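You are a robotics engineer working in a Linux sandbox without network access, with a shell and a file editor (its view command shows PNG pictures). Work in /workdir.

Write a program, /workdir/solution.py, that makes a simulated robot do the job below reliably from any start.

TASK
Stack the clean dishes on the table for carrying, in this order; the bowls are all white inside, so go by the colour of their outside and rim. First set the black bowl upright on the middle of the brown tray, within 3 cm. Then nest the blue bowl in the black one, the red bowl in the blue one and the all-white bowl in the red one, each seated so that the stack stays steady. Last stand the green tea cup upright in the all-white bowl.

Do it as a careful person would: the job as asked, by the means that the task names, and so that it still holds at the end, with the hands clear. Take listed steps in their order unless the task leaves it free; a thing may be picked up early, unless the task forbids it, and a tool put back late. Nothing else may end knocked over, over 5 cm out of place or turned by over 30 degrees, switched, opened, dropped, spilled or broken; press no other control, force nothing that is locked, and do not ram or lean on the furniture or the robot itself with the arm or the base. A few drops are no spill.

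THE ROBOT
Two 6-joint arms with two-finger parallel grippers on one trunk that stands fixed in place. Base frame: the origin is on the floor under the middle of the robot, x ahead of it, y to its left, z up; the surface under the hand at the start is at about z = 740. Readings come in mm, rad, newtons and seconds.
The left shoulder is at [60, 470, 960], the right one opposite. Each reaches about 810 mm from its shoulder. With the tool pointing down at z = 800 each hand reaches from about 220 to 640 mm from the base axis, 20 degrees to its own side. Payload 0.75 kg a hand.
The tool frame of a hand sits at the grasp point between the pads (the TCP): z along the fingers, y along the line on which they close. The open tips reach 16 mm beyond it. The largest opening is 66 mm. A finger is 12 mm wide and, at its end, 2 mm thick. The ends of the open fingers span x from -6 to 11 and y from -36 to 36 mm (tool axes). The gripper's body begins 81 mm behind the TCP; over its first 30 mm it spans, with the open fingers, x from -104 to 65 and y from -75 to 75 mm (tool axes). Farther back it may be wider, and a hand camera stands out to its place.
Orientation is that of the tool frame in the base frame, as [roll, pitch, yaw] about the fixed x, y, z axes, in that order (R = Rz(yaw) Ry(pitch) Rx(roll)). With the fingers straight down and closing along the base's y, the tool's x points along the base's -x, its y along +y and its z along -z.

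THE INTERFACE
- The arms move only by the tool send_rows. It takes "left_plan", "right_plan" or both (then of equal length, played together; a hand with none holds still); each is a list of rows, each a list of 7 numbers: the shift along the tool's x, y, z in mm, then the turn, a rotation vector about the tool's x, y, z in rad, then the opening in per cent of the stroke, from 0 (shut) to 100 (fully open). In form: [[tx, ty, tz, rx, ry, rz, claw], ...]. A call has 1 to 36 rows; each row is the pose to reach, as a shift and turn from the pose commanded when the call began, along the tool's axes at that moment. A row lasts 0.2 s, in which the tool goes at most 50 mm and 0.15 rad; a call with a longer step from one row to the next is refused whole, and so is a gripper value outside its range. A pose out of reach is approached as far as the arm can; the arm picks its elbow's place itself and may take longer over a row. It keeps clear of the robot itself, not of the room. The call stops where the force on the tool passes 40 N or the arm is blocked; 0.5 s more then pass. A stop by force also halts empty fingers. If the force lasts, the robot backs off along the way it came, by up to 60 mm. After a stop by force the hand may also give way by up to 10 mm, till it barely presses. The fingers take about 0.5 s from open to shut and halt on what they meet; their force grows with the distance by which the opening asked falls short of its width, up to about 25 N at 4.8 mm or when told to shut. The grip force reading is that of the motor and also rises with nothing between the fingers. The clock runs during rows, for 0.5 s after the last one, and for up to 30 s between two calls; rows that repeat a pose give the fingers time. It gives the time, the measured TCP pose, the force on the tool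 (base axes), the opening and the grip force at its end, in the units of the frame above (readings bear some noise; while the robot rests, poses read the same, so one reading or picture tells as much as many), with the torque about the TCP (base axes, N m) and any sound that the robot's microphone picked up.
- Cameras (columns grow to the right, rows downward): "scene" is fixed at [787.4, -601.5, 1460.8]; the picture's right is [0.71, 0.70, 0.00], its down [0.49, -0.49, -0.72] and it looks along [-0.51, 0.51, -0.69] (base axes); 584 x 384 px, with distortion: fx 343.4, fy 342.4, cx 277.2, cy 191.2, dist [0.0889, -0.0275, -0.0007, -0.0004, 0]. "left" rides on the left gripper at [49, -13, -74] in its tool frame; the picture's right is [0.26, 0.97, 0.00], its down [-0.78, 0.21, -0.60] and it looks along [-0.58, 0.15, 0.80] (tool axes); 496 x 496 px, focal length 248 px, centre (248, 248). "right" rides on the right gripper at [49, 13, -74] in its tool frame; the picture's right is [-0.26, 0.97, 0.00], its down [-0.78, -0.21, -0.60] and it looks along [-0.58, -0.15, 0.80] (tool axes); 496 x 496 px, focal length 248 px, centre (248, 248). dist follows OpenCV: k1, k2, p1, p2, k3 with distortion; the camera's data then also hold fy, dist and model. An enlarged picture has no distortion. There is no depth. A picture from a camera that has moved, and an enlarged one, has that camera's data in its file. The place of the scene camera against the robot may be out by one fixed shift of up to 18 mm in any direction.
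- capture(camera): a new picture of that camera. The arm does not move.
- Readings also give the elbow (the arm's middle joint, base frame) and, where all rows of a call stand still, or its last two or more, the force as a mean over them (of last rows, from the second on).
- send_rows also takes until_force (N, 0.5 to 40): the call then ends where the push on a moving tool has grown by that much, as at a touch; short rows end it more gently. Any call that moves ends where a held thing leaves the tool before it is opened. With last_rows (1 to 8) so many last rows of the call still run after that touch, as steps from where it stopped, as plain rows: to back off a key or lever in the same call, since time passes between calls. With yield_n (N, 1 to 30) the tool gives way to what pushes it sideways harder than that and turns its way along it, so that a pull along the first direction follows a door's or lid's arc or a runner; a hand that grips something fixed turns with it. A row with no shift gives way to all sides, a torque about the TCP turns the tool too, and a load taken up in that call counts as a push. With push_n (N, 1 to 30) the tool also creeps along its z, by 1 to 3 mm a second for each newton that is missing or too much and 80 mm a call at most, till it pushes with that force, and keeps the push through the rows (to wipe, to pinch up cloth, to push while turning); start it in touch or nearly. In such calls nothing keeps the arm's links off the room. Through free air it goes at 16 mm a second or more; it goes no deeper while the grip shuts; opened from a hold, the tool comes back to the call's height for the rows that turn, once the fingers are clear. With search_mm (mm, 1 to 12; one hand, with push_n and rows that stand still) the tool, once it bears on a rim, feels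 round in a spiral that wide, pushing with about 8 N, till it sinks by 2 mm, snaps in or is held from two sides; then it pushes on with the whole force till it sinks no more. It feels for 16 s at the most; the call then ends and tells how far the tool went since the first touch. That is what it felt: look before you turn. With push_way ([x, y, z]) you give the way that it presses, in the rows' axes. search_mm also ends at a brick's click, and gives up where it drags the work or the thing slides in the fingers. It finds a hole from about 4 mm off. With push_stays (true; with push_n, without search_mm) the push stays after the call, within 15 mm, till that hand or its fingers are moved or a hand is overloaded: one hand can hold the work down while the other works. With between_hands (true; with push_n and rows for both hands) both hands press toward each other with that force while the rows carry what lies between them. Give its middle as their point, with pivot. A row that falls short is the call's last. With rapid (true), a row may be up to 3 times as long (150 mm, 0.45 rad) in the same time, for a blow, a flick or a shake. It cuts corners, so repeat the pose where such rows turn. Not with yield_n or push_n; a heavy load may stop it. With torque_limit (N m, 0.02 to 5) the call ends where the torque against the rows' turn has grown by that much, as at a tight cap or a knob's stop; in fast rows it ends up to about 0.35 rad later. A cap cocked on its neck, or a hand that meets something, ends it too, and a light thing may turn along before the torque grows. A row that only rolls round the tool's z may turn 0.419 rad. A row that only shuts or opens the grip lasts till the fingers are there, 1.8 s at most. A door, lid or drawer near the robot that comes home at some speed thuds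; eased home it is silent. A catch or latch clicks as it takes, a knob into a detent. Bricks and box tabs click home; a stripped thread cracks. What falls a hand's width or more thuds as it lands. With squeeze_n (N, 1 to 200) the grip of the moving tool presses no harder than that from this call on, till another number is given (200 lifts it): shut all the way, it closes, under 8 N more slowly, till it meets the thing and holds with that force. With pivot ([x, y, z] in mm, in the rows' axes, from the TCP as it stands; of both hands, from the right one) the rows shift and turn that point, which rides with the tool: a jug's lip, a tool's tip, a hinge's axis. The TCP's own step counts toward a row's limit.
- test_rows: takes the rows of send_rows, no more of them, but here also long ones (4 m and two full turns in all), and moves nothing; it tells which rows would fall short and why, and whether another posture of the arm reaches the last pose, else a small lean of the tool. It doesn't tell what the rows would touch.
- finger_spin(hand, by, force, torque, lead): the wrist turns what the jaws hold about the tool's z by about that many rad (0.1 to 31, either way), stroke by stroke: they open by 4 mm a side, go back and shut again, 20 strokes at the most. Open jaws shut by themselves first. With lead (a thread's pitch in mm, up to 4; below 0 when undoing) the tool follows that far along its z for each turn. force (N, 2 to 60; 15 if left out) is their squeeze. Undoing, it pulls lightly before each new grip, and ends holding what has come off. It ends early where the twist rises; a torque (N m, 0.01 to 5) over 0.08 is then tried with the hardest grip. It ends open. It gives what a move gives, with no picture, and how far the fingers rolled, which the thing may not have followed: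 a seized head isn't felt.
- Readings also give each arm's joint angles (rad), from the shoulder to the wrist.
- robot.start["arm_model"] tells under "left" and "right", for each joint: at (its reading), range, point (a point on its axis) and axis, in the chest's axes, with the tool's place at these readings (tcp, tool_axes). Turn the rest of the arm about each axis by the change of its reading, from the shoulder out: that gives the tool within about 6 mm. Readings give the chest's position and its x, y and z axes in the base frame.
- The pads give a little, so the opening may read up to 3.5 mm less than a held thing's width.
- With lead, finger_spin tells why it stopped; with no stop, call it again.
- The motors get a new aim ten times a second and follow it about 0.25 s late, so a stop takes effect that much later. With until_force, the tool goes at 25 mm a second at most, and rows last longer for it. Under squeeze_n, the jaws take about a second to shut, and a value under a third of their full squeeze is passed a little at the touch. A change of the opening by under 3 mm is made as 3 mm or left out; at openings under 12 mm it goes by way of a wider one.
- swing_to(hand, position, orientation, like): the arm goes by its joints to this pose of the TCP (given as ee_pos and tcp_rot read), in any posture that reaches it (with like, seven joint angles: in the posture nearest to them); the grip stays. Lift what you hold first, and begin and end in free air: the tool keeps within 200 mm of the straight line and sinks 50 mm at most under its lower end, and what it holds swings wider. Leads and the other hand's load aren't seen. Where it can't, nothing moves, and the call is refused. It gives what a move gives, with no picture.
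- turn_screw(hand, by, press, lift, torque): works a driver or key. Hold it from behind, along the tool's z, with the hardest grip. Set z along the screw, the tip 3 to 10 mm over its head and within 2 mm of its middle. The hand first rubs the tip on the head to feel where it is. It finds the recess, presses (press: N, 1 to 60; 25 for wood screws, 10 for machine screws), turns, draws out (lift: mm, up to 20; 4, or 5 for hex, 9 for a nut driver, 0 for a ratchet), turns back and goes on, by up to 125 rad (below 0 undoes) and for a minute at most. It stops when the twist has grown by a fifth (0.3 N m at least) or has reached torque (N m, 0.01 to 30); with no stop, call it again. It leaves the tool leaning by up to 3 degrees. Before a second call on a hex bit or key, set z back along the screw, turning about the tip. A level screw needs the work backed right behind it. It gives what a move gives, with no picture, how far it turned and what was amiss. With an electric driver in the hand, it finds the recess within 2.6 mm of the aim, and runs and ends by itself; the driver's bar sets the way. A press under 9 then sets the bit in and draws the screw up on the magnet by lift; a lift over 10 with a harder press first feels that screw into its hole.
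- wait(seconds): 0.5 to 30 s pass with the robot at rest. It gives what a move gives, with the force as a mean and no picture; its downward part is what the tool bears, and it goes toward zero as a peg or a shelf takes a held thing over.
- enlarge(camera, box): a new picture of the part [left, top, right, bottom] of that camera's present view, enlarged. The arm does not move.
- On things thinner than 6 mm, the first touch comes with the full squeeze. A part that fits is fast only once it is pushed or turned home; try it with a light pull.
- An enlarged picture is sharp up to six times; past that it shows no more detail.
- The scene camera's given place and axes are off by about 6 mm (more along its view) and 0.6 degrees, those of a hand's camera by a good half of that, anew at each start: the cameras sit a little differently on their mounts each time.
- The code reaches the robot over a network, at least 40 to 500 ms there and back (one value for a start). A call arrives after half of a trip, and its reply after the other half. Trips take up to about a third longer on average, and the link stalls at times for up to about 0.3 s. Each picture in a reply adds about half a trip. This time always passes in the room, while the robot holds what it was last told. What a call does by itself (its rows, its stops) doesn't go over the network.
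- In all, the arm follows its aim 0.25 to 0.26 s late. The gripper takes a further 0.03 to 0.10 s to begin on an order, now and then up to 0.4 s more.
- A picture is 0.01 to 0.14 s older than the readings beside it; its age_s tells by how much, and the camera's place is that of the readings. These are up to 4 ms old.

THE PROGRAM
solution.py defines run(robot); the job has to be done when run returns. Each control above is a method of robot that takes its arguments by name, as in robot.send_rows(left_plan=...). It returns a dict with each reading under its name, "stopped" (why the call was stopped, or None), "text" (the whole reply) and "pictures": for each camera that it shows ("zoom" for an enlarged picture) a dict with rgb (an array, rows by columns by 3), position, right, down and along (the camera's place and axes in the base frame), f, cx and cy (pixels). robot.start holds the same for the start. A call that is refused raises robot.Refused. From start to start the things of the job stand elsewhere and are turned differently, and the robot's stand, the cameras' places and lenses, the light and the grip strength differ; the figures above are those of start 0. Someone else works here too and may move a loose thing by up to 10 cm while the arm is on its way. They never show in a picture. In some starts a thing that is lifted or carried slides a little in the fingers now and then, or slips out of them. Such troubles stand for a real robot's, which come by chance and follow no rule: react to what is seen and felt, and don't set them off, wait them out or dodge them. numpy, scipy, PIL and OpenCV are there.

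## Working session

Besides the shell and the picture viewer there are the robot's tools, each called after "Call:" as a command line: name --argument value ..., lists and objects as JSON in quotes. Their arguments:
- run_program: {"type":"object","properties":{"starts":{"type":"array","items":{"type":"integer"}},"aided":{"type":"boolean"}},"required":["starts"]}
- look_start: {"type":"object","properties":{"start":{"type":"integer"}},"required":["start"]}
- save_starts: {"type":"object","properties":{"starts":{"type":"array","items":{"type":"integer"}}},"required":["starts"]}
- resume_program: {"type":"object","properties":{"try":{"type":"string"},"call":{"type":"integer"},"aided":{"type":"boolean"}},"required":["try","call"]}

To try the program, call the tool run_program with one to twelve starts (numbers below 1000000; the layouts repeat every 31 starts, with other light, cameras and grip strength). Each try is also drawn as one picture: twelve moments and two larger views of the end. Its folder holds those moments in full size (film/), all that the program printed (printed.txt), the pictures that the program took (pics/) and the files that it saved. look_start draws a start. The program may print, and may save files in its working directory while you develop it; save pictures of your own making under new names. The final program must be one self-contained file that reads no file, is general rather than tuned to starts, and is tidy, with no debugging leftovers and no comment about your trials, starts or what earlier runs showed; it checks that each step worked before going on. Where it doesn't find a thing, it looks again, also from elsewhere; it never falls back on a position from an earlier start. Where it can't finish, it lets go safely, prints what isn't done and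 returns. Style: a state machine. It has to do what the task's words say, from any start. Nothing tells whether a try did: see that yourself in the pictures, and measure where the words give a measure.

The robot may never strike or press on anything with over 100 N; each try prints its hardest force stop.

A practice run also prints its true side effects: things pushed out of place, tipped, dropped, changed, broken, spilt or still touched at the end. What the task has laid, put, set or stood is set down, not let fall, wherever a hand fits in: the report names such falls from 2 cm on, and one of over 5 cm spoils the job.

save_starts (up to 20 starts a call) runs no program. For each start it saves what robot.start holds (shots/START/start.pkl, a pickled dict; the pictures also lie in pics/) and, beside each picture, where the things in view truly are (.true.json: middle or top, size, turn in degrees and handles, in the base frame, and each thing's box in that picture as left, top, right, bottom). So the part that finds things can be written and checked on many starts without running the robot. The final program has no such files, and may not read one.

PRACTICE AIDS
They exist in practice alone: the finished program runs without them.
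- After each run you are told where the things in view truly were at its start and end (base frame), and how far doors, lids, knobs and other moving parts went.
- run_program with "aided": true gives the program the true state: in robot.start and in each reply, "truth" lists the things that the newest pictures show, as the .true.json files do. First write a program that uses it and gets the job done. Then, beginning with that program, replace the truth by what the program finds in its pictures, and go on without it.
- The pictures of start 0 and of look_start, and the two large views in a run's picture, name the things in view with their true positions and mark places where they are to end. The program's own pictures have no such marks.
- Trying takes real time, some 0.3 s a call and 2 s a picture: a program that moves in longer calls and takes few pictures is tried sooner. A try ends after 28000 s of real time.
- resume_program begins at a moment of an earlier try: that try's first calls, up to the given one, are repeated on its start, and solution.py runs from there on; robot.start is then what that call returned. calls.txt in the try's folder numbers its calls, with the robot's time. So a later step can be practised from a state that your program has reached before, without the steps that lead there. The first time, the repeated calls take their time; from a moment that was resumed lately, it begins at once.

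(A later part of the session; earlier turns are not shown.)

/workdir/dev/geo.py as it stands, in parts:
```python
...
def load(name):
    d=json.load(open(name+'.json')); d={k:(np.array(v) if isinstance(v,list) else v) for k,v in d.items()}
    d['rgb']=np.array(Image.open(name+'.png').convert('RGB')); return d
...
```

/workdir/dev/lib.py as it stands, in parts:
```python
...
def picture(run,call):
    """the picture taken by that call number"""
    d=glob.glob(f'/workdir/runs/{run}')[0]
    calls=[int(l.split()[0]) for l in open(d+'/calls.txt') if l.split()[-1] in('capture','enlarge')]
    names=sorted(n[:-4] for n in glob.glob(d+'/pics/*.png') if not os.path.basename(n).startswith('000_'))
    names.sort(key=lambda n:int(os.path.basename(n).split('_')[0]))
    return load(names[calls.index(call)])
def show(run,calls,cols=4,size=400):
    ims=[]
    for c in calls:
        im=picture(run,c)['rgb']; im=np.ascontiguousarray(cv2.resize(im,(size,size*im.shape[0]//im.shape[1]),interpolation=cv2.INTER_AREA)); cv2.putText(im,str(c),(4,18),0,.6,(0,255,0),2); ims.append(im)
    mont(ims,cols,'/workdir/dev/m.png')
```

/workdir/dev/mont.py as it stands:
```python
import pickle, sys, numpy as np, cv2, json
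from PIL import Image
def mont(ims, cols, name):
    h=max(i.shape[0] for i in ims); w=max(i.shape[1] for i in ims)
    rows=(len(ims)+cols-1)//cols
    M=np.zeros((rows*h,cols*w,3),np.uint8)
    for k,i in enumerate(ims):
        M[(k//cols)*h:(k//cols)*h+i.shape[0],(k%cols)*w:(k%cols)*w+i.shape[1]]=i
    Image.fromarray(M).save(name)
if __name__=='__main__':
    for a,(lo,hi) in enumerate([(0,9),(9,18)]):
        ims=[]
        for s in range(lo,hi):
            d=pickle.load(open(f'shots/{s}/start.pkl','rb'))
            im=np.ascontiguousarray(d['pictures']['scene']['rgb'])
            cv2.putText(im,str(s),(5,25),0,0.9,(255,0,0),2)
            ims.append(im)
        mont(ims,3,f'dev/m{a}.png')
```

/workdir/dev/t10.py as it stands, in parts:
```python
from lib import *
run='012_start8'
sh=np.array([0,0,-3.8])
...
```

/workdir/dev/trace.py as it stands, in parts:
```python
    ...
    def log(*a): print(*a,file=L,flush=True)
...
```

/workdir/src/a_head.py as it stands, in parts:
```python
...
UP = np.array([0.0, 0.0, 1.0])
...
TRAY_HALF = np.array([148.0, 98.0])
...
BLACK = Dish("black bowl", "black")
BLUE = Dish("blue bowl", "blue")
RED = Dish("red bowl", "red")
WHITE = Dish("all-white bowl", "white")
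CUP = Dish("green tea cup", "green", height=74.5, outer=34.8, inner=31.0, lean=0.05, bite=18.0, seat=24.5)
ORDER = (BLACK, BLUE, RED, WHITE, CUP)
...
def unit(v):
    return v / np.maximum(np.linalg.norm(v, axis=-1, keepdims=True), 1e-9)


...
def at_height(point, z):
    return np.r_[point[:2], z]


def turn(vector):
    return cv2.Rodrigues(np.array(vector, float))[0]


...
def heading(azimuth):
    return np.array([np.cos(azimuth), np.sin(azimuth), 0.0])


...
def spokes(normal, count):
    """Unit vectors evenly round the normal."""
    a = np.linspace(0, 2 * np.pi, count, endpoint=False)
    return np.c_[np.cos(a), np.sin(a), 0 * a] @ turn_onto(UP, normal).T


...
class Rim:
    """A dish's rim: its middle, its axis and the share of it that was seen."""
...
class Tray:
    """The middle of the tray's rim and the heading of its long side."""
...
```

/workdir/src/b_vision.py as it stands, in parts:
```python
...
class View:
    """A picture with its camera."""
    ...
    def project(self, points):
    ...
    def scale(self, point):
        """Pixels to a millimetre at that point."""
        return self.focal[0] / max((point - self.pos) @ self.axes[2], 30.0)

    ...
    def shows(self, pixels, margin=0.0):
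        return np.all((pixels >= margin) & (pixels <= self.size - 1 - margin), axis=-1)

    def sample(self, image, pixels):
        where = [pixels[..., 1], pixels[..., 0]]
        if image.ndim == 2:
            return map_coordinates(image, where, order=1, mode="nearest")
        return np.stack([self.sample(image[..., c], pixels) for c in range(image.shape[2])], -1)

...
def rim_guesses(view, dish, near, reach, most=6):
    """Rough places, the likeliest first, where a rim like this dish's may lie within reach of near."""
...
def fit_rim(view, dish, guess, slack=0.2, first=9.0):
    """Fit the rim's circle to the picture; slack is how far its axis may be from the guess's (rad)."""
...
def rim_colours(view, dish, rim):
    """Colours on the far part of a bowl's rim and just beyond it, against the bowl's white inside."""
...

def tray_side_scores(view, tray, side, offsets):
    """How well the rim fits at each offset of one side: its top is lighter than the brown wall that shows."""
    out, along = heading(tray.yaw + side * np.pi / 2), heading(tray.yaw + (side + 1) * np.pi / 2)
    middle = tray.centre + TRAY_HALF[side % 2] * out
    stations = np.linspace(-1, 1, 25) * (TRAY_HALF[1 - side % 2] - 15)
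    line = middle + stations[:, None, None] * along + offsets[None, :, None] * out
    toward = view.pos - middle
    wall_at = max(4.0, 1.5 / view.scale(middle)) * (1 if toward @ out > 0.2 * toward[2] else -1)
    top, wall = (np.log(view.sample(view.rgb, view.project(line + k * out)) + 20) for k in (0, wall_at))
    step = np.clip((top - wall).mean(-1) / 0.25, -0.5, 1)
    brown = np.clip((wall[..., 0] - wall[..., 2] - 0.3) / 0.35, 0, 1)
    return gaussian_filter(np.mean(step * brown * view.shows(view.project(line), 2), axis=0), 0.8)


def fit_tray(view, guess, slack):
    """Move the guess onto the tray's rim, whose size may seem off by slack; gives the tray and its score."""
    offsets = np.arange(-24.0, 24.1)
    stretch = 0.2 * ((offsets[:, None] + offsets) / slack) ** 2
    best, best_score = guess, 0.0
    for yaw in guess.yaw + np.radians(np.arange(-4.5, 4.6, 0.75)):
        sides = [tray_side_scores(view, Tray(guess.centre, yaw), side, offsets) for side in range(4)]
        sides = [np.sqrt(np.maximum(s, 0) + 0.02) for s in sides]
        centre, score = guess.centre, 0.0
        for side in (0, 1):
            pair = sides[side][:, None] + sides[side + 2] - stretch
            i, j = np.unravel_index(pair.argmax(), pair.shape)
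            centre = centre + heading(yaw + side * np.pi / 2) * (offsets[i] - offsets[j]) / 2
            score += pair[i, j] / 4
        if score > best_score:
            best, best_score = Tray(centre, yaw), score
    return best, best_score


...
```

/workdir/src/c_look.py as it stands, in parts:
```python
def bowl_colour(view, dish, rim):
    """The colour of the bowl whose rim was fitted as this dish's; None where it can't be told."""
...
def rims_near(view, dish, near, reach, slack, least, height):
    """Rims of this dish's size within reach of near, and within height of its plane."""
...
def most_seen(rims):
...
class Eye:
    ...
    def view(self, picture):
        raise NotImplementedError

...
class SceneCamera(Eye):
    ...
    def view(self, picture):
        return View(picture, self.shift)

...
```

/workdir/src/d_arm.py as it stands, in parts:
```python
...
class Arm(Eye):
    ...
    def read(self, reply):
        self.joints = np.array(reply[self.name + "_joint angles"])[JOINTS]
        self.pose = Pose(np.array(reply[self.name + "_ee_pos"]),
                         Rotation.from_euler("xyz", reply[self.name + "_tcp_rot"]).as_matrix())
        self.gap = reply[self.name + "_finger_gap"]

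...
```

View /workdir/dev/m.png

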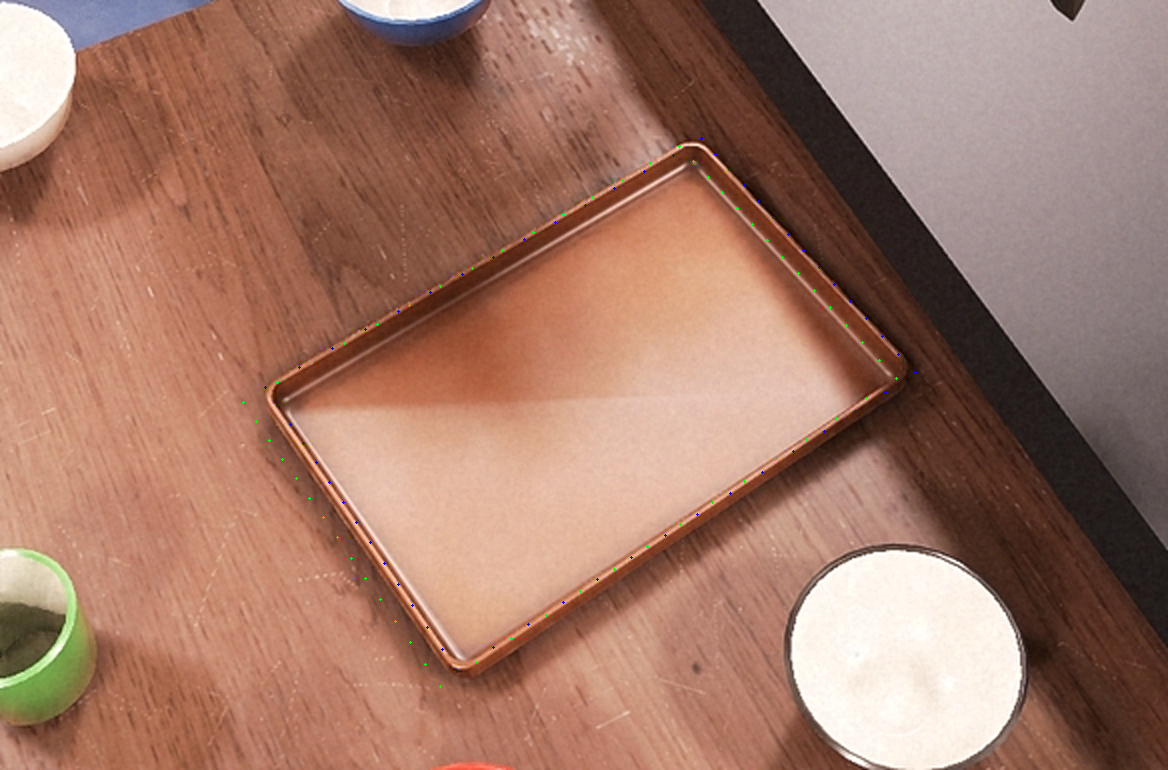

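```bash
cd /workdir/dev && cat t1.py | head -60; cat geo.py | head -40; ls ../runs/005_start8 ../runs/005_start8/pics | head -40
```

```text
import sys,pickle,time,json
exec(open('src/a_head.py').read()+open('src/b_vision.py').read())
np.set_printoptions(precision=2, suppress=True, linewidth=200)
C=[];S=[]
for s in [0,1,2,4,5,6,8,12,13,14,15,17]:
    st,Z=pickle.load(open(f'runs/005_start{s}/zooms.pkl','rb'))
    bowls=[BLACK,BLUE,RED,WHITE]; out=[]; P=[]
    for th,z in Z:
        v=View(z); c=np.array(th['centre']); c[2]=th['foot_top_z'][1]
        if 'tray' in th['name']:
            c=c+off; g=tray_guesses(v,c+[10,10,0],60); t,seen=fit_tray(v,g[0],6); out.append(f'tray {(t.centre-c).round(0)[:2]} {(np.degrees(t.yaw)-th["yaw"]+90)%180-90:.1f} {seen:.2f}'); continue
        d=bowls.pop(0) if 'bowl' in th['name'] else CUP
        if 'can' in th['name']: c=v.pos+(c-[0,0,20]-v.pos)*(v.pos[2]-815)/(v.pos[2]-842)
        rs=[fit_rim(v,d,g) for g in rim_guesses(v,d,Rim(c,UP),60,2)]; rs=[r for r in rs if r]
        if not rs: out.append(th['name']+' none'); continue
        r=max(rs,key=lambda r:r.seen)
        if 'can' in th['name']: out.append(f'can {r.seen:.2f}'); continue
        out.append(f'{d.colour} {np.degrees(angle_between(r.normal,UP)):.1f} {r.seen:.2f}')
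        off=r.centre-c
        P.append((c-[0,0,.5],r.centre,v.pos,r.normal))
        if d is not CUP:
            b,o=rim_colours(v,d,r); C.append((d.colour,np.median(b,0),np.median(np.abs(b-o).max(1))))
    print(s,' | '.join(out))
    P=np.array(P)
    f=least_squares(lambda x:np.r_[((P[:,1]-P[0,2])*x[6:,None]@turn(x[:3]).T+P[0,2]+x[3:6]-P[:,0]).ravel(),x[:3]*10],np.r_[np.zeros(6),np.ones(5)])
    S.append(np.r_[f.x[6:]*[d.edge for d in ORDER],np.abs(f.fun).max()])
print(np.array(S).mean(0),np.array(S).std(0))
for c in ('black','blue','red','white'):
    a=np.array([np.r_[b,o] for k,b,o in C if k==c]); print(c,a.min(0),a.max(0))

print('whole pictures')
for s in range(20):
    st=pickle.load(open(f'shots/{s}/start.pkl','rb')); v=View(st['pictures']['scene']); T=json.load(open(f'shots/{s}/pics/000_scene.true.json'))['things']
    t0=time.time(); o=[]
    def lab(c):
        k=min(T,key=lambda t:np.hypot(*(c-t['centre'])[:2])); e=np.hypot(*(c-k['centre'])[:2]); return (k['name'].split()[-1]+'%d'%e) if e<70 else '-'
    for d in (BLACK,CUP):
        z=TABLE_Z+d.height
        for g in rim_guesses(v,d,Rim(TABLE_MIDDLE+UP*d.height,UP),TABLE_REACH,8 if d is BLACK else 3):
            r=fit_rim(v,d,g,0.03); c=v.pos+(g.centre-v.pos)*(z-v.pos[2])/(g.centre-v.pos)[2]
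            o.append(lab(c)+(':%.2f'%r.seen if r else ''))
        o.append('|')
    for g in tray_guesses(v,TABLE_MIDDLE+UP*20,400):
        t,sc=fit_tray(v,g,12); o.append(lab(t.centre)+':%.2f'%sc)
    print(s,' '.join(o),'%.1fs'%(time.time()-t0))
import json, numpy as np, cv2, pickle
from PIL import Image
from scipy.optimize import least_squares
from scipy.ndimage import map_coordinates
np.set_printoptions(precision=2, suppress=True, linewidth=200)
def load(name):
    d=json.load(open(name+'.json')); d={k:(np.array(v) if isinstance(v,list) else v) for k,v in d.items()}
    d['rgb']=np.array(Image.open(name+'.png').convert('RGB')); return d
def axes(P):
    M=np.array([P['right'],P['down'],P['along']]); u,_,v=np.linalg.svd(M); return u@v
def proj(P,X):
    d=(np.asarray(X,float)-P['position'])@axes(P).T
    x=d[...,0]/d[...,2];y=d[...,1]/d[...,2]
    if 'dist' in P:
        k1,k2,p1,p2,k3=P['dist']; r2=x*x+y*y; s=1+k1*r2+k2*r2**2+k3*r2**3
        x,y=x*s+2*p1*x*y+p2*(r2+2*x*x), y*s+p1*(r2+2*y*y)+2*p2*x*y
    return np.stack([P['cx']+P['f']*x,P['cy']+P.get('fy',P['f'])*y],-1)
def circ(c,r,n=120):
    a=np.linspace(0,2*np.pi,n,endpoint=False); return np.array(c)+np.c_[r*np.cos(a),r*np.sin(a),0*a]
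../runs/005_start8:
calls.txt
film
film.png
pics
printed.txt
solution.py
zooms.pkl

../runs/005_start8/pics:
000_left.json
000_left.png
000_right.json
000_right.png
000_scene.json
000_scene.png
001_zoom.json
001_zoom.png
002_zoom.json
002_zoom.png
003_zoom.json
003_zoom.png
004_zoom.json
004_zoom.png
005_zoom.json
005_zoom.png
006_zoom.json
006_zoom.png
007_zoom.json
007_zoom.png
```

```bash
cd /workdir/dev && cat > t11.py <<'E'
from lib import *
# tray zooms with the true tray in the camera's own (shifted) frame
cases=[]
for s in [0,1,2,4,5,6,8,12,13,14,15,17]:
    st,Z=pickle.load(open(f'../runs/005_start{s}/zooms.pkl','rb'))
    bowls=[BLACK,BLUE,RED,WHITE]; P=[]; tz=None
    for th,z in Z:
        v=View(z); c=np.array(th['centre'],float); c[2]=th['foot_top_z'][1]
        if 'tray' in th['name']: tz=(th,z,c); continue
        if 'can' in th['name']: continue
        d=bowls.pop(0) if 'bowl' in th['name'] else CUP
        rs=[fit_rim(v,d,g) for g in rim_guesses(v,d,Rim(c,UP),60,2)]; rs=[r for r in rs if r]
        if not rs: continue
        r=max(rs,key=lambda r:r.seen)
        if r.seen>.6: P.append((c-[0,0,.5],r.centre,v.pos))
    P=np.array(P); cam=P[0,2]
    f=least_squares(lambda x:np.r_[((P[:,0]-cam)@turn(x[:3]).T+cam+x[3:6]-P[:,1]).ravel(),x[:3]*50],np.zeros(6),loss='soft_l1')
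    th,z,c=tz; c2=(c-cam)@turn(f.x[:3]).T+cam+f.x[3:6]
    lev=np.median(P[:,0,2]-P[:,1,2])
    cases.append((s,z,c2+lev*UP,np.radians(th['yaw'])+f.x[2],lev))
    print(s,c2+lev*UP-c,th['yaw'],th.get('size'),lev,np.abs(f.fun).max())
pickle.dump(cases,open('trays.pkl','wb'))
ims=[]
for s,z,c,yaw,lev in cases:
    v=View(z,lev*UP)
    a,b=np.meshgrid(np.arange(-185,185,1.),np.arange(-135,135,1.))
    pts=c+a[...,None]*heading(yaw)+b[...,None]*heading(yaw+np.pi/2)
    im=np.ascontiguousarray(v.sample(v.rgb,v.project(pts)).astype(np.uint8))
    for x in(-150,150):
        for y in(-100,100): cv2.drawMarker(im,(185+x,135+y),(0,255,0),0,8)
    d=unit((v.pos-c)[:2]); d=np.array([d@heading(yaw)[:2],d@heading(yaw+np.pi/2)[:2]])
    cv2.line(im,(185,135),tuple((np.array([185,135])+50*d).astype(int).tolist()),(0,0,255),1); cv2.putText(im,str(s),(4,18),0,.6,(0,255,0),2)
    ims.append(im)
mont(ims,4,'m.png')
E
python3 t11.py
```

```text
0 [7.77 7.54 0.44] -87.0 [300.0, 200.0, 20.0] -7.021156025286928 1.904166536958428
1 [12.65 -7.76  0.11] -90.0 [300.0, 200.0, 20.0] -5.449475747264046 2.887601542755135
2 [-8.58 -0.25  1.62] -94.0 [300.0, 200.0, 20.0] -2.516695381056934 3.8569459267734487
4 [-3.64  8.66  1.41] -93.0 [300.0, 200.0, 20.0] 3.5687073545025214 1.0444891287637574
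5 [-5.63 13.07  1.96] -90.0 [300.0, 200.0, 20.0] -7.057307728475735 2.0884884769894825
6 [  8.   -10.09   0.92] -90.0 [300.0, 200.0, 20.0] -5.402414018268701 3.8990076547657964
8 [ 5.98 -8.05  1.06] 8.0 [300.0, 200.0, 20.0] -3.5010526815900676 3.8669940076276816
12 [11.41 12.81  0.5 ] -82.0 [300.0, 200.0, 20.0] -12.835444492489955 2.1993729781703735
13 [-10.21   1.15   1.42] -90.0 [300.0, 200.0, 20.0] -5.54012004287506 4.155532386610275
14 [ 7.76  4.92 -0.98] -90.0 [300.0, 200.0, 20.0] -5.678768171858451 0.8497180569264629
15 [-8.88 12.02  0.84] -173.0 [300.0, 200.0, 20.0] -9.612081944711804 0.9173562011346803
17 [-9.35 14.49  0.91] -4.0 [300.0, 200.0, 20.0] 0.0606880778411778 1.4388580918896423
```

View /workdir/dev/m.png

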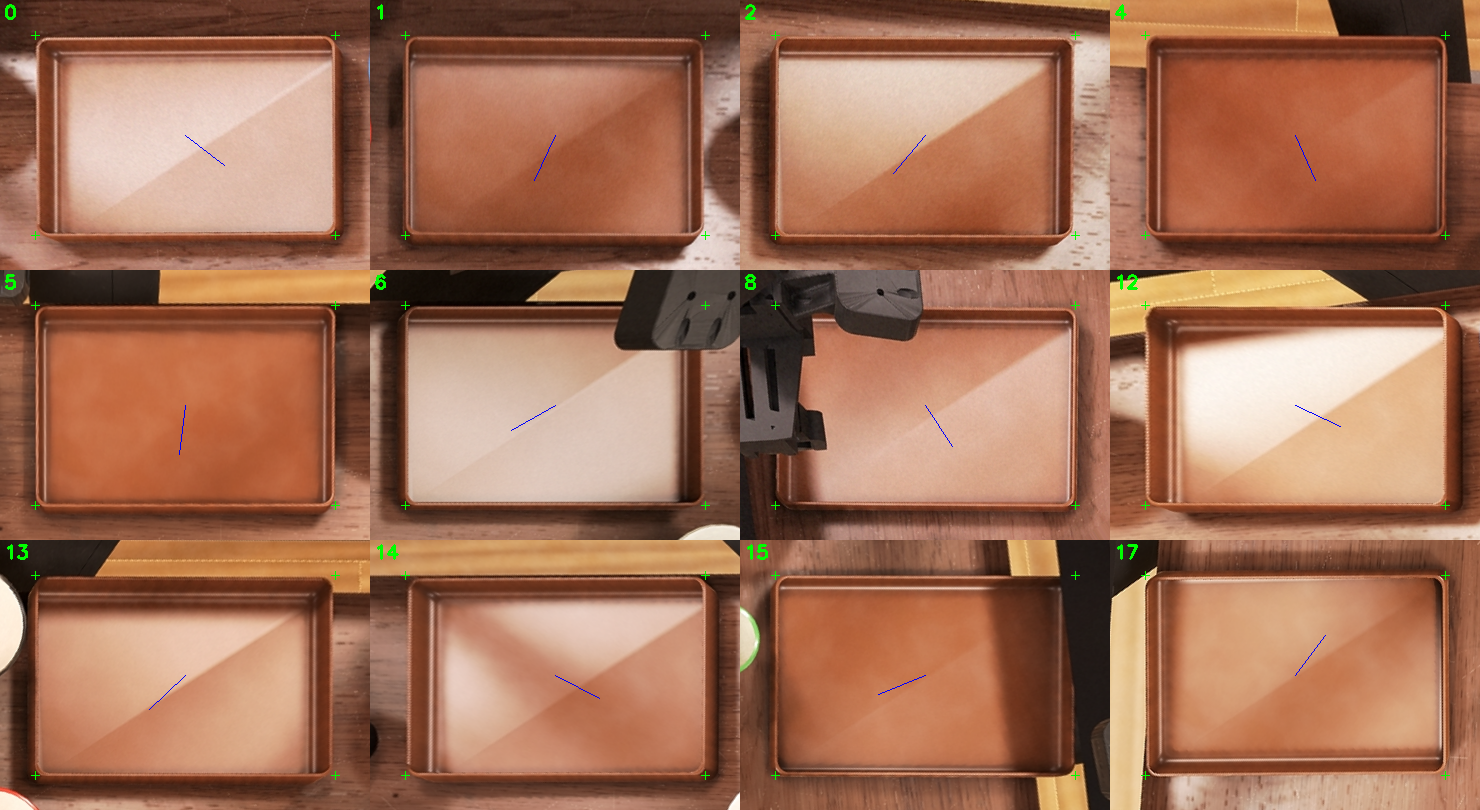

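```bash
cd /workdir/dev && cat > t12.py <<'E'
from lib import *
import matplotlib; matplotlib.use('Agg'); import matplotlib.pyplot as plt
cases=pickle.load(open('trays.pkl','rb'))
cases.append((108,picture('012_start8',9),np.array([365.,166,761]),np.radians(8.3),-3.8))
fig,ax=plt.subplots(len(cases),4,figsize=(15,17))
offs=np.arange(-30,30.1,.5)
for k,(s,z,c,yaw,lev) in enumerate(cases):
    v=View(z,lev*UP)
    for side in range(4):
        out,along=heading(yaw+side*np.pi/2),heading(yaw+(side+1)*np.pi/2)
        mid=c+TRAY_HALF[side%2]*out
        line=mid+np.linspace(-1,1,41)[:,None,None]*(TRAY_HALF[1-side%2]-15)*along+offs[None,:,None]*out
        p=np.median(v.sample(v.rgb,v.project(line)),0)
        a=ax[k,side]
        for i,cc in enumerate('rgb'): a.plot(offs,p[:,i],cc,lw=.7)
        lin=(p/255)**2.2
        a.plot(offs,255*np.maximum(lin[:,0]-lin[:,2],0)**(1/2.2),'k'); a.axvline(0,c='y',lw=.5)
        t=v.pos-mid; a.set_title('%d  %.2f'%(s,t@out/t[2]),fontsize=7,pad=0); a.tick_params(labelsize=6); a.set_ylim(0,255)
plt.tight_layout(pad=.2); plt.savefig('m.png',dpi=80)
E
python3 t12.py
```

```text
Traceback (most recent call last):
  File "/workdir/dev/t12.py", line 2, in <module>
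    import matplotlib; matplotlib.use('Agg'); import matplotlib.pyplot as plt
    ^^^^^^^^^^^^^^^^^
ModuleNotFoundError: No module named 'matplotlib'
```

View /workdir/dev/m.png

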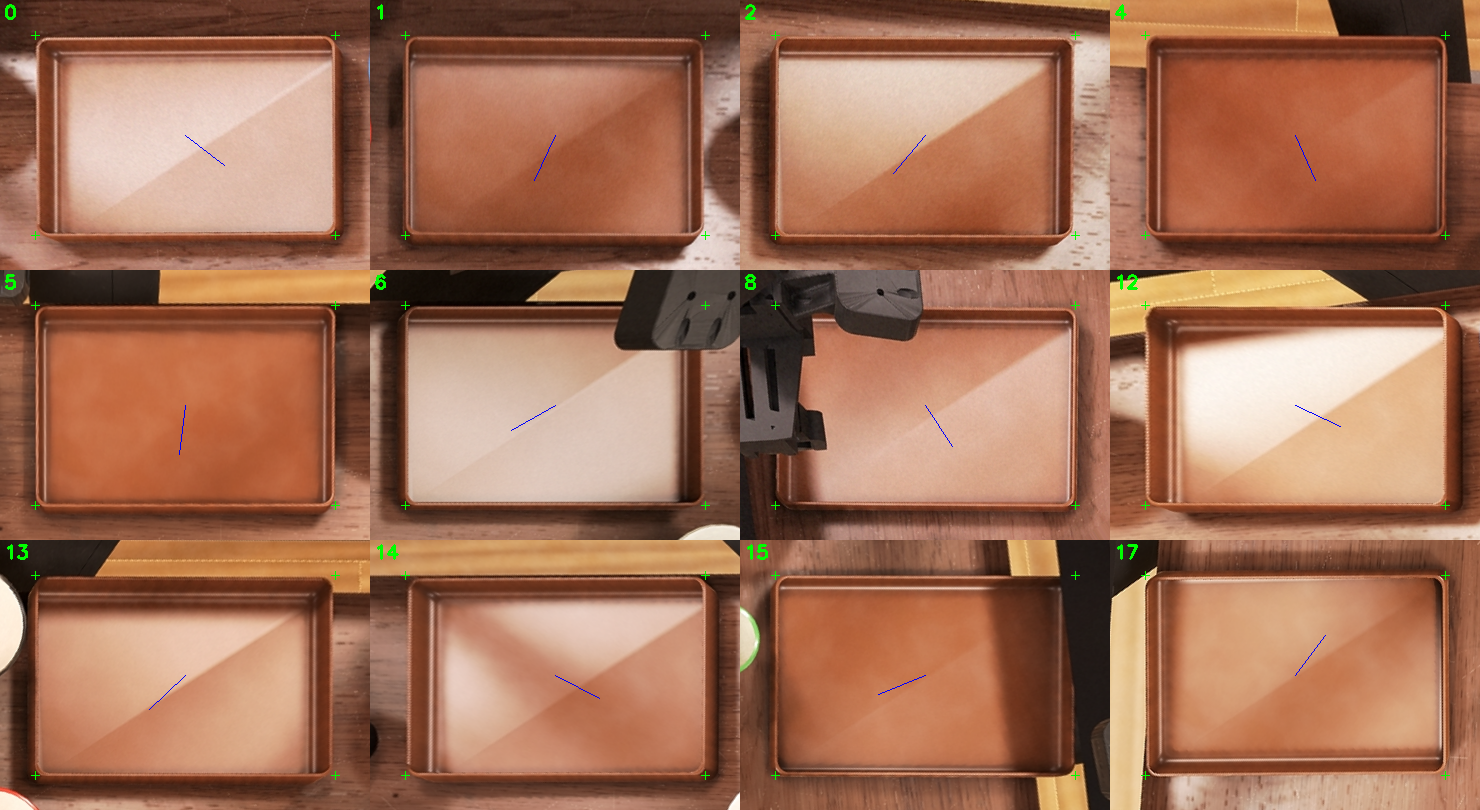

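```bash
cd /workdir/dev && cat > t12.py <<'E'
from lib import *
cases=pickle.load(open('trays.pkl','rb'))
cases.append((108,picture('012_start8',9),np.array([365.,166,761]),np.radians(8.3),-3.8))
offs=np.arange(-30,30.1,.5); ims=[]
for k,(s,z,c,yaw,lev) in enumerate(cases):
    v=View(z,lev*UP)
    for side in range(4):
        out,along=heading(yaw+side*np.pi/2),heading(yaw+(side+1)*np.pi/2)
        mid=c+TRAY_HALF[side%2]*out
        line=mid+np.linspace(-1,1,41)[:,None,None]*(TRAY_HALF[1-side%2]-15)*along+offs[None,:,None]*out
        p=np.median(v.sample(v.rgb,v.project(line)),0)
        im=np.full((130,184,3),255,np.uint8); im[0]=0; im[:,0]=0
        lin=(p/255)**2.2
        cv2.line(im,(90,0),(90,130),(220,220,0),1)
        for y,cc in((p[:,0],(255,0,0)),(p[:,1],(0,160,0)),(p[:,2],(0,0,255)),(255*np.maximum(lin[:,0]-lin[:,2],0)**(1/2.2),(0,0,0))):
            cv2.polylines(im,[np.round(16*np.c_[90+3*offs,129-y/2]).astype(np.int32)],False,cc,1,cv2.LINE_AA,4)
        t=v.pos-mid; cv2.putText(im,'%d %.2f'%(s,t@out/t[2]),(2,12),0,.4,(0,0,0),1); ims.append(im)
mont(ims,8,'m.png')
E
python3 t12.py
```

```text
(no output)
```

View /workdir/dev/m.png

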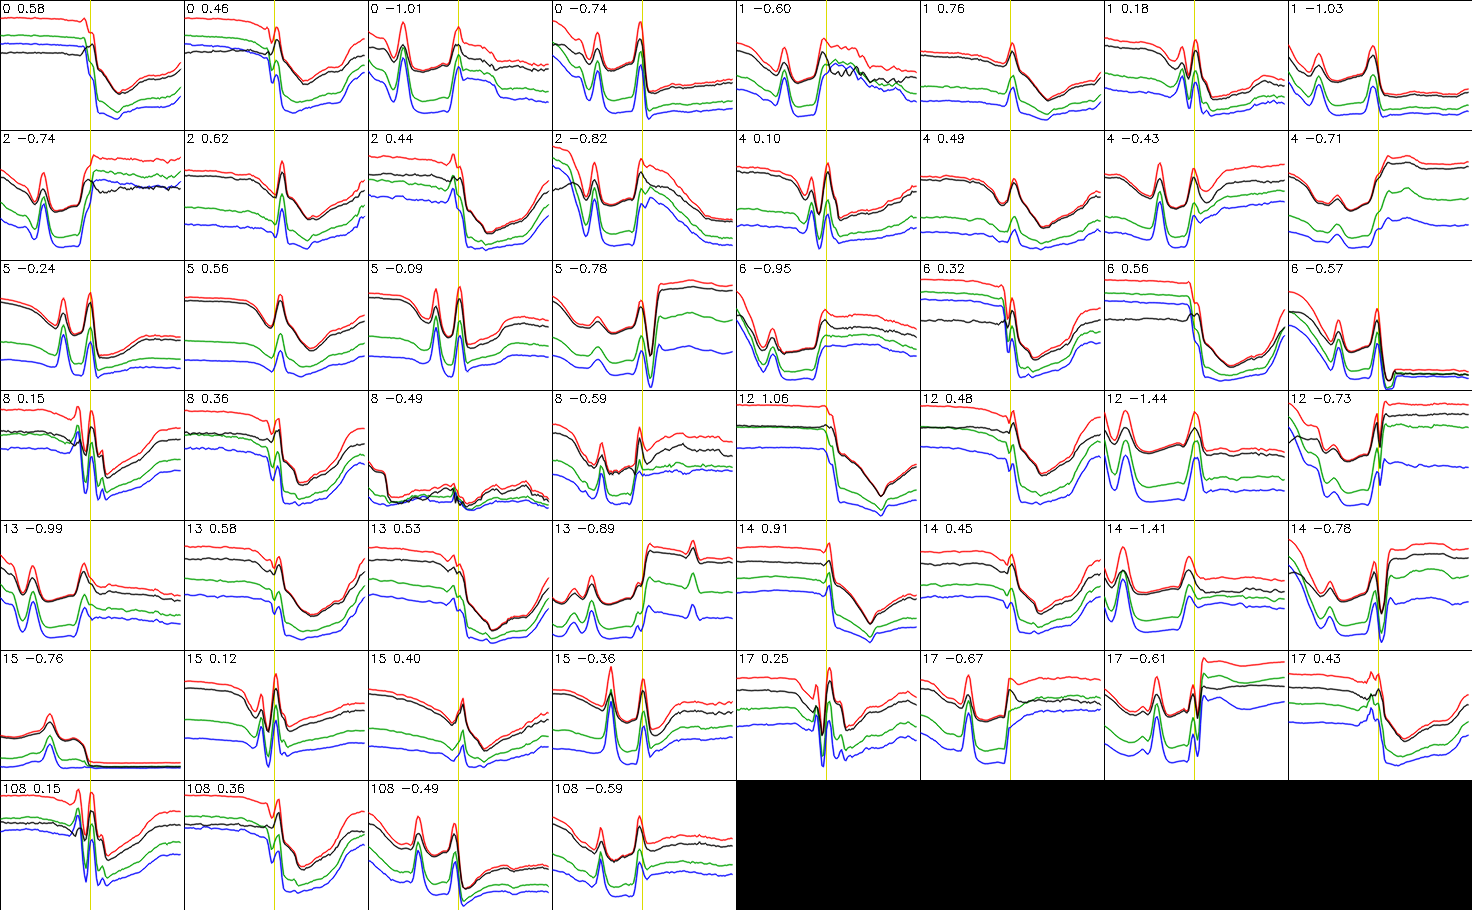

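```bash
cd /workdir && python3 - <<'E'
import re
p='src/b_vision.py'; s=open(p).read()
old=s[s.index('def tray_side_scores'):s.index('def fit_tray')]
new='''def tray_side_scores(view, tray, side, offsets):
    """How well the rim fits at each offset of one side.

    The rim's top is lighter than the brown wall that shows below it, and the foot of an inner wall gleams.
    """
    out, along = heading(tray.yaw + side * np.pi / 2), heading(tray.yaw + (side + 1) * np.pi / 2)
    middle = tray.centre + TRAY_HALF[side % 2] * out
    stations = np.linspace(-1, 1, 25) * (TRAY_HALF[1 - side % 2] - 15)
    line = middle + stations[:, None, None] * along + offsets[None, :, None] * out
    toward = view.pos - middle
    slant = toward @ out / toward[2]
    width = max(4.0, 1.5 / view.scale(middle))

    def shade(offset):
        return np.log(view.sample(view.rgb, view.project(line + offset * out)) + 20)

    wall = shade(width if slant > -0.15 else -width)
    merit = np.clip((shade(0) - wall).mean(-1) / 0.25, -0.5, 1)
    if slant <= -0.15:
        foot = 11.5 * slant - 6.5
        gleam = shade(foot) - (shade(foot - width) + shade(foot + width)) / 2
        merit = 0.75 * merit + 0.4 * np.clip(gleam.mean(-1) / 0.2, -0.5, 1)
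    brown = np.clip((wall[..., 0] - wall[..., 2] - 0.3) / 0.35, 0, 1)
    return gaussian_filter(np.mean(merit * brown * view.shows(view.project(line), 2), axis=0), 0.8)


'''
open('dev/old_side.py','w').write(old)
open(p,'w').write(s.replace(old,new))
E
cd dev; cat > t13.py <<'E'
from lib import *
cases=pickle.load(open('trays.pkl','rb'))
cases.append((108,picture('012_start8',9),np.array([365.,166,761]),np.radians(8.3),-3.8))
def test():
  offs=np.arange(-24.,24.1)
  for s,z,c,yaw,lev in cases:
    v=View(z,lev*UP); c=at_height(c,760)
    t,sc=fit_tray(v,Tray(c+[5,-6,0],yaw+.03),6)
    sides=[np.sqrt(np.maximum(tray_side_scores(v,Tray(c,t.yaw),k,offs),0)+.02) for k in range(4)]
    m=[]
    for k in(0,1):
        pair=sides[k][:,None]+sides[k+2]-0.2*((offs[:,None]+offs)/6)**2
        sh=np.abs(offs[:,None]-offs)/2
        m.append(pair[sh<=4].max()-pair[sh>=7].max())
    print(s,(t.centre-c)[:2].round(),'%.2f'%sc,np.array(m))
test(); exec(open('old_side.py').read()); print('old'); test()
E
python3 t13.py; cd ..; python3 dev/t1.py | tail -21 | sed 's/.*|//'
```

```text
0 [-0. -0.] 1.02 [1.07 1.09]
1 [1. 0.] 1.01 [1.02 0.66]
2 [ 0. -1.] 1.02 [0.92 0.71]
4 [0. 0.] 1.00 [0.65 0.77]
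5 [-0. -0.] 0.97 [0.3  0.48]
6 [-0. -1.] 0.97 [0.67 0.79]
8 [0. 0.] 0.79 [0.21 0.76]
12 [-0.  0.] 1.00 [0.43 0.82]
13 [-0.  0.] 1.01 [0.65 0.92]
14 [ 2. -2.] 1.00 [0.26 0.83]
15 [ 0. -0.] 0.86 [0.4  0.46]
17 [1. 0.] 1.00 [0.62 1.03]
108 [ 1. -0.] 1.01 [0.34 0.95]
old
0 [-0. -0.] 1.02 [0.92 0.91]
1 [1. 0.] 1.01 [0.08 0.5 ]
2 [ 0. -1.] 1.02 [0.77 0.55]
4 [0. 0.] 1.00 [0.44 0.68]
5 [-0. -0.] 0.97 [0.48 0.25]
6 [-0. -1.] 0.97 [0.84 0.58]
8 [0. 0.] 0.79 [-0.34  0.68]
12 [-0.  0.] 1.00 [0.53 1.09]
13 [-0.  0.] 1.01 [0.8  0.77]
14 [ 2. -2.] 1.00 [0.18 0.62]
15 [ 0. -0.] 0.86 [0.24 0.48]
17 [1. 0.] 1.00 [0.42 0.9 ]
108 [ 1. -0.] 1.01 [-0.31  0.83]
whole pictures
 tray14:0.97 -:0.54 tray61:0.40 1.7s
 tray13:0.99 -:0.65 tray58:0.61 1.7s
 tray10:1.02 -:0.62 tray33:0.56 1.7s
 tray26:0.96 -:0.60 -:0.53 1.6s
 tray7:0.99 -:0.44 bowl67:0.32 1.7s
 tray12:0.96 bowl54:0.48 bowl20:0.44 1.7s
 tray15:0.92 -:0.45 tray59:0.54 1.5s
 tray15:0.96 bowl26:0.46 bowl51:0.47 1.4s
 tray11:0.80 -:0.44 tray21:0.54 1.5s
 tray2:1.01 -:0.55 bowl23:0.58 1.7s
 tray11:0.99 tray66:0.62 -:0.50 1.5s
 tray15:0.96 -:0.61 -:0.59 1.7s
 tray27:0.90 bowl64:0.47 tray35:0.50 1.8s
 tray14:1.00 tray33:0.66 bowl49:0.46 1.6s
 tray10:0.92 tray60:0.53 -:0.52 1.7s
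 tray15:0.84 bowl40:0.38 bowl48:0.42 1.6s
 tray39:1.00 tray60:0.62 -:0.65 1.8s
 tray17:1.03 bowl38:0.59 tray62:0.64 1.6s
 tray13:0.93 -:0.43 bowl27:0.39 1.8s
 tray6:0.94 tray31:0.58 -:0.48 1.7s
```

```bash
cd /workdir/dev && python3 -c "
from lib import *
show('012_start8',[131,132,133,134,135,136,137,138,139,141,142,143],4,380)"
```

```text
(no output)
```

View /workdir/dev/m.png

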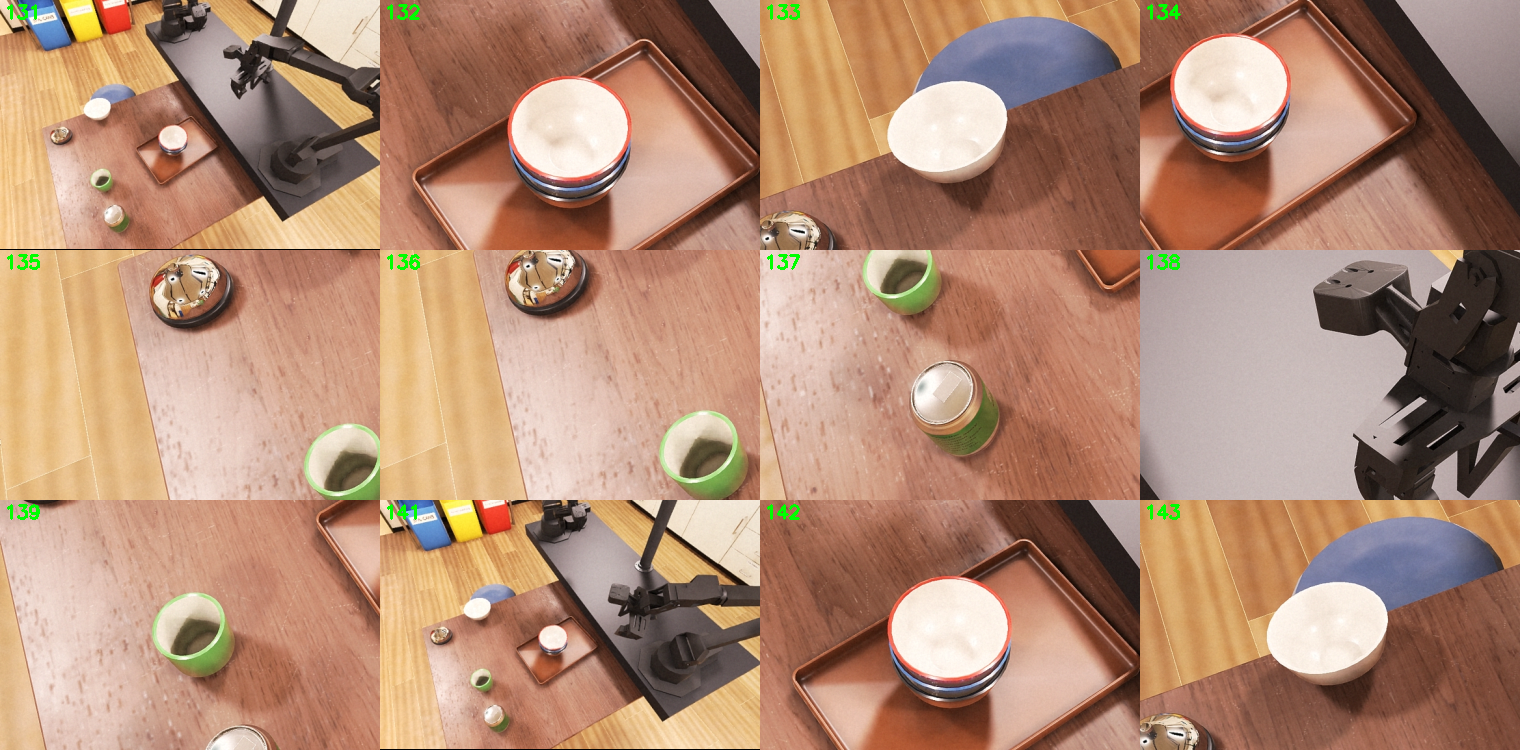

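```bash
cd /workdir/dev && cat > t14.py <<'E'
from lib import *
# data set: every bowl rim in the pictures of traced runs, labelled by the trace
import re
D=[]
for d in sorted(glob.glob('/workdir/runs/*/trace.txt')):
    run=d.split('/')[-2]
    if run<'011': continue
    for l in open(d):
        m=re.match(r'\s+#(\d+) (find_dishes|reach|watch|check) (black|blue|red|white) \[([^\]]*)\]',l)
        if not m: continue
        dish=[x for x in ORDER if x.colour==m[3]][0]; c=np.array(m[4].split(),float)
        v=View(picture(run,int(m[1])))
        r=most_seen(rims_near(v,dish,Rim(c,UP),25,.2,.4,40))
        if r is not None: D.append((run,int(m[1]),m[2],dish.colour,r.centre,r.normal))
D.append(('012_start8',133,'find_dishes','white',np.array([604.,-157,804]),UP))
pickle.dump(D,open('colours.pkl','wb')); print(len(D))
v=View(picture('012_start8',133)); r=most_seen(rims_near(v,WHITE,Rim(D[-1][4],UP),25,.2,.4,40)); print(r,bowl_colour(v,WHITE,r)); b,o=rim_colours(v,WHITE,r); print(np.median(b,0),np.abs(b-o).max(1))
E
python3 t14.py
```

```text
286
Rim(centre=array([ 604.22, -157.28,  804.37]), normal=array([-0., -0.,  1.]), seen=0.9166666666666666) blue
[0.49 0.49 0.6 ] [0.01 0.02 0.04 0.03 0.03 0.03 0.   0.02 0.03 0.01 0.01 0.01 0.01 0.02 0.02 0.02 0.02 0.02 0.04 0.01 0.03 0.02 0.02 0.04 0.05 0.02 0.03 0.03 0.02 0.29 0.24 0.04 0.03 0.04 0.01 0.05 0.1  0.01 0.07
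 0.06 0.04 0.04 0.02 0.01]
```

```bash
cd /workdir/dev && cat > t15.py <<'E'
from lib import *
D=pickle.load(open('colours.pkl','rb')); S=[]
for run,call,who,col,c,n in D:
    v=View(picture(run,call))
    for model in (BLACK,WHITE):
        own=WHITE if col=='white' else BLACK
        cc=v.pos+(c-v.pos)*model.edge/own.edge
        r=fit_rim(v,model,Rim(cc,n),.2)
        if r is None or r.seen<.45: continue
        out=spokes(r.normal,72); pts=r.centre+model.edge*out
        wall=out*np.cos(model.lean)-r.normal*np.sin(model.lean); facing=np.sum(wall*unit(v.pos-pts),1)
        inside,band,beyond=(v.sample(v.rgb,v.project(r.centre+(model.edge+k)*out)) for k in(-4,1.8,6.5))
        clear=(inside.min(1)>.5*v.white)&v.shows(v.project(r.centre+64*out),1)
        w=np.median(inside[clear],0)
        S.append((run,call,who,col,model.colour,v.scale(r.centre),band[clear]/w,beyond[clear]/w,facing[clear],bowl_colour(v,model,r)))
pickle.dump(S,open('samples.pkl','wb'))
E
python3 t15.py; cat > t16.py <<'E'
from lib import *
S=pickle.load(open('samples.pkl','rb'))
print('old wrong',[(s[0],s[1],s[2],s[3],s[4],round(s[5],1),s[-1]) for s in S if s[-1]!=s[3]])
for col in('black','blue','red','white'):
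  for name,sel in(('near',lambda f:f>.1),('far',lambda f:f<0)):
    for lo,hi in((0,1),(1,9)):
        B=[(s[6][sel(s[8])],s[7][sel(s[8])]) for s in S if s[3]==col and lo<s[5]<=hi and (s[4]=='white')==(col=='white')]
        b=np.vstack([x[0] for x in B]); o=np.vstack([x[1] for x in B])
        if len(b)<5: continue
        q=lambda x:np.percentile(x,[5,50,95])
        print(col,name,hi,len(b),'R',q(b[:,0]),'B/R',q(b[:,2]/b[:,0]),'G/R',q(b[:,1]/b[:,0]),'diff',q(np.abs(b-o).max(1)))
E
python3 t16.py
```

```text
old wrong [('012_start0', 108, 'watch', 'blue', 'black', np.float64(0.8), 'black'), ('012_start0', 108, 'watch', 'blue', 'white', np.float64(0.7), 'black'), ('012_start1', 75, 'watch', 'black', 'black', np.float64(0.8), None), ('012_start1', 75, 'watch', 'black', 'white', np.float64(0.7), None), ('012_start1', 124, 'watch', 'blue', 'black', np.float64(0.8), None), ('012_start1', 124, 'watch', 'blue', 'white', np.float64(0.7), None), ('012_start1', 183, 'watch', 'white', 'black', np.float64(0.8), None), ('012_start1', 183, 'watch', 'white', 'white', np.float64(0.8), None), ('012_start19', 94, 'watch', 'blue', 'black', np.float64(0.8), None), ('012_start19', 94, 'watch', 'blue', 'white', np.float64(0.7), 'black'), ('012_start19', 131, 'watch', 'red', 'black', np.float64(0.7), None), ('012_start19', 131, 'watch', 'red', 'white', np.float64(0.7), None), ('012_start8', 66, 'watch', 'black', 'black', np.float64(0.8), None), ('012_start8', 66, 'watch', 'black', 'white', np.float64(0.7), None), ('012_start8', 97, 'watch', 'blue', 'black', np.float64(0.7), None), ('012_start8', 97, 'watch', 'blue', 'white', np.float64(0.7), None), ('012_start8', 147, 'watch', 'red', 'black', np.float64(0.8), None), ('012_start8', 147, 'watch', 'red', 'white', np.float64(0.7), None), ('012_start8',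 133, 'find_dishes', 'white', 'black', np.float64(1.7), 'blue'), ('012_start8', 133, 'find_dishes', 'white', 'white', np.float64(1.6), 'blue')]
black near 1 144 R [0.25 0.46 1.  ] B/R [0.58 0.76 1.02] G/R [0.71 0.82 1.  ] diff [0.09 0.22 0.66]
black near 9 749 R [0.24 0.4  1.  ] B/R [0.69 0.85 1.02] G/R [0.8  0.88 1.  ] diff [0.11 0.24 0.82]
black far 1 332 R [0.38 0.56 0.9 ] B/R [0.54 0.7  0.87] G/R [0.67 0.8  0.91] diff [0.08 0.22 0.46]
black far 9 2142 R [0.27 0.43 0.88] B/R [0.62 0.79 0.98] G/R [0.76 0.86 0.97] diff [0.09 0.25 0.6 ]
blue near 1 95 R [0.21 0.55 0.9 ] B/R [1.1  1.62 2.31] G/R [1.   1.26 1.42] diff [0.13 0.56 0.77]
blue near 9 1109 R [0.41 0.59 0.99] B/R [1.09 1.64 2.09] G/R [1.03 1.3  1.48] diff [0.43 0.57 0.82]
blue far 1 244 R [0.51 0.67 0.82] B/R [0.65 1.12 1.46] G/R [0.72 0.98 1.18] diff [0.08 0.35 0.74]
blue far 9 2744 R [0.41 0.56 0.9 ] B/R [1.15 1.66 2.06] G/R [1.06 1.3  1.48] diff [0.3  0.54 0.89]
red near 1 263 R [0.78 0.91 1.03] B/R [0.3  0.45 1.03] G/R [0.36 0.5  1.01] diff [0.3  0.42 0.72]
red near 9 1085 R [0.9  0.97 1.02] B/R [0.22 0.37 1.01] G/R [0.3  0.47 1.  ] diff [0.21 0.38 0.77]
red far 1 624 R [0.76 0.86 0.95] B/R [0.36 0.51 0.79] G/R [0.44 0.6  0.82] diff [0.05 0.2  0.56]
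red far 9 3799 R [0.88 0.96 1.01] B/R [0.26 0.37 0.78] G/R [0.34 0.46 0.81] diff [0.14 0.39 0.65]
white near 1 101 R [0.61 0.85 0.97] B/R [0.47 0.7  0.84] G/R [0.6  0.78 0.89] diff [0.1  0.3  0.43]
white near 9 1257 R [0.51 0.78 0.94] B/R [0.52 0.67 0.85] G/R [0.65 0.8  0.92] diff [0.03 0.19 0.4 ]
white far 1 239 R [0.36 0.73 0.83] B/R [0.4  0.64 0.79] G/R [0.54 0.73 0.86] diff [0.02 0.07 0.14]
white far 9 4278 R [0.37 0.56 0.88] B/R [0.4  0.55 1.42] G/R [0.58 0.7  1.07] diff [0.01 0.03 0.12]
```

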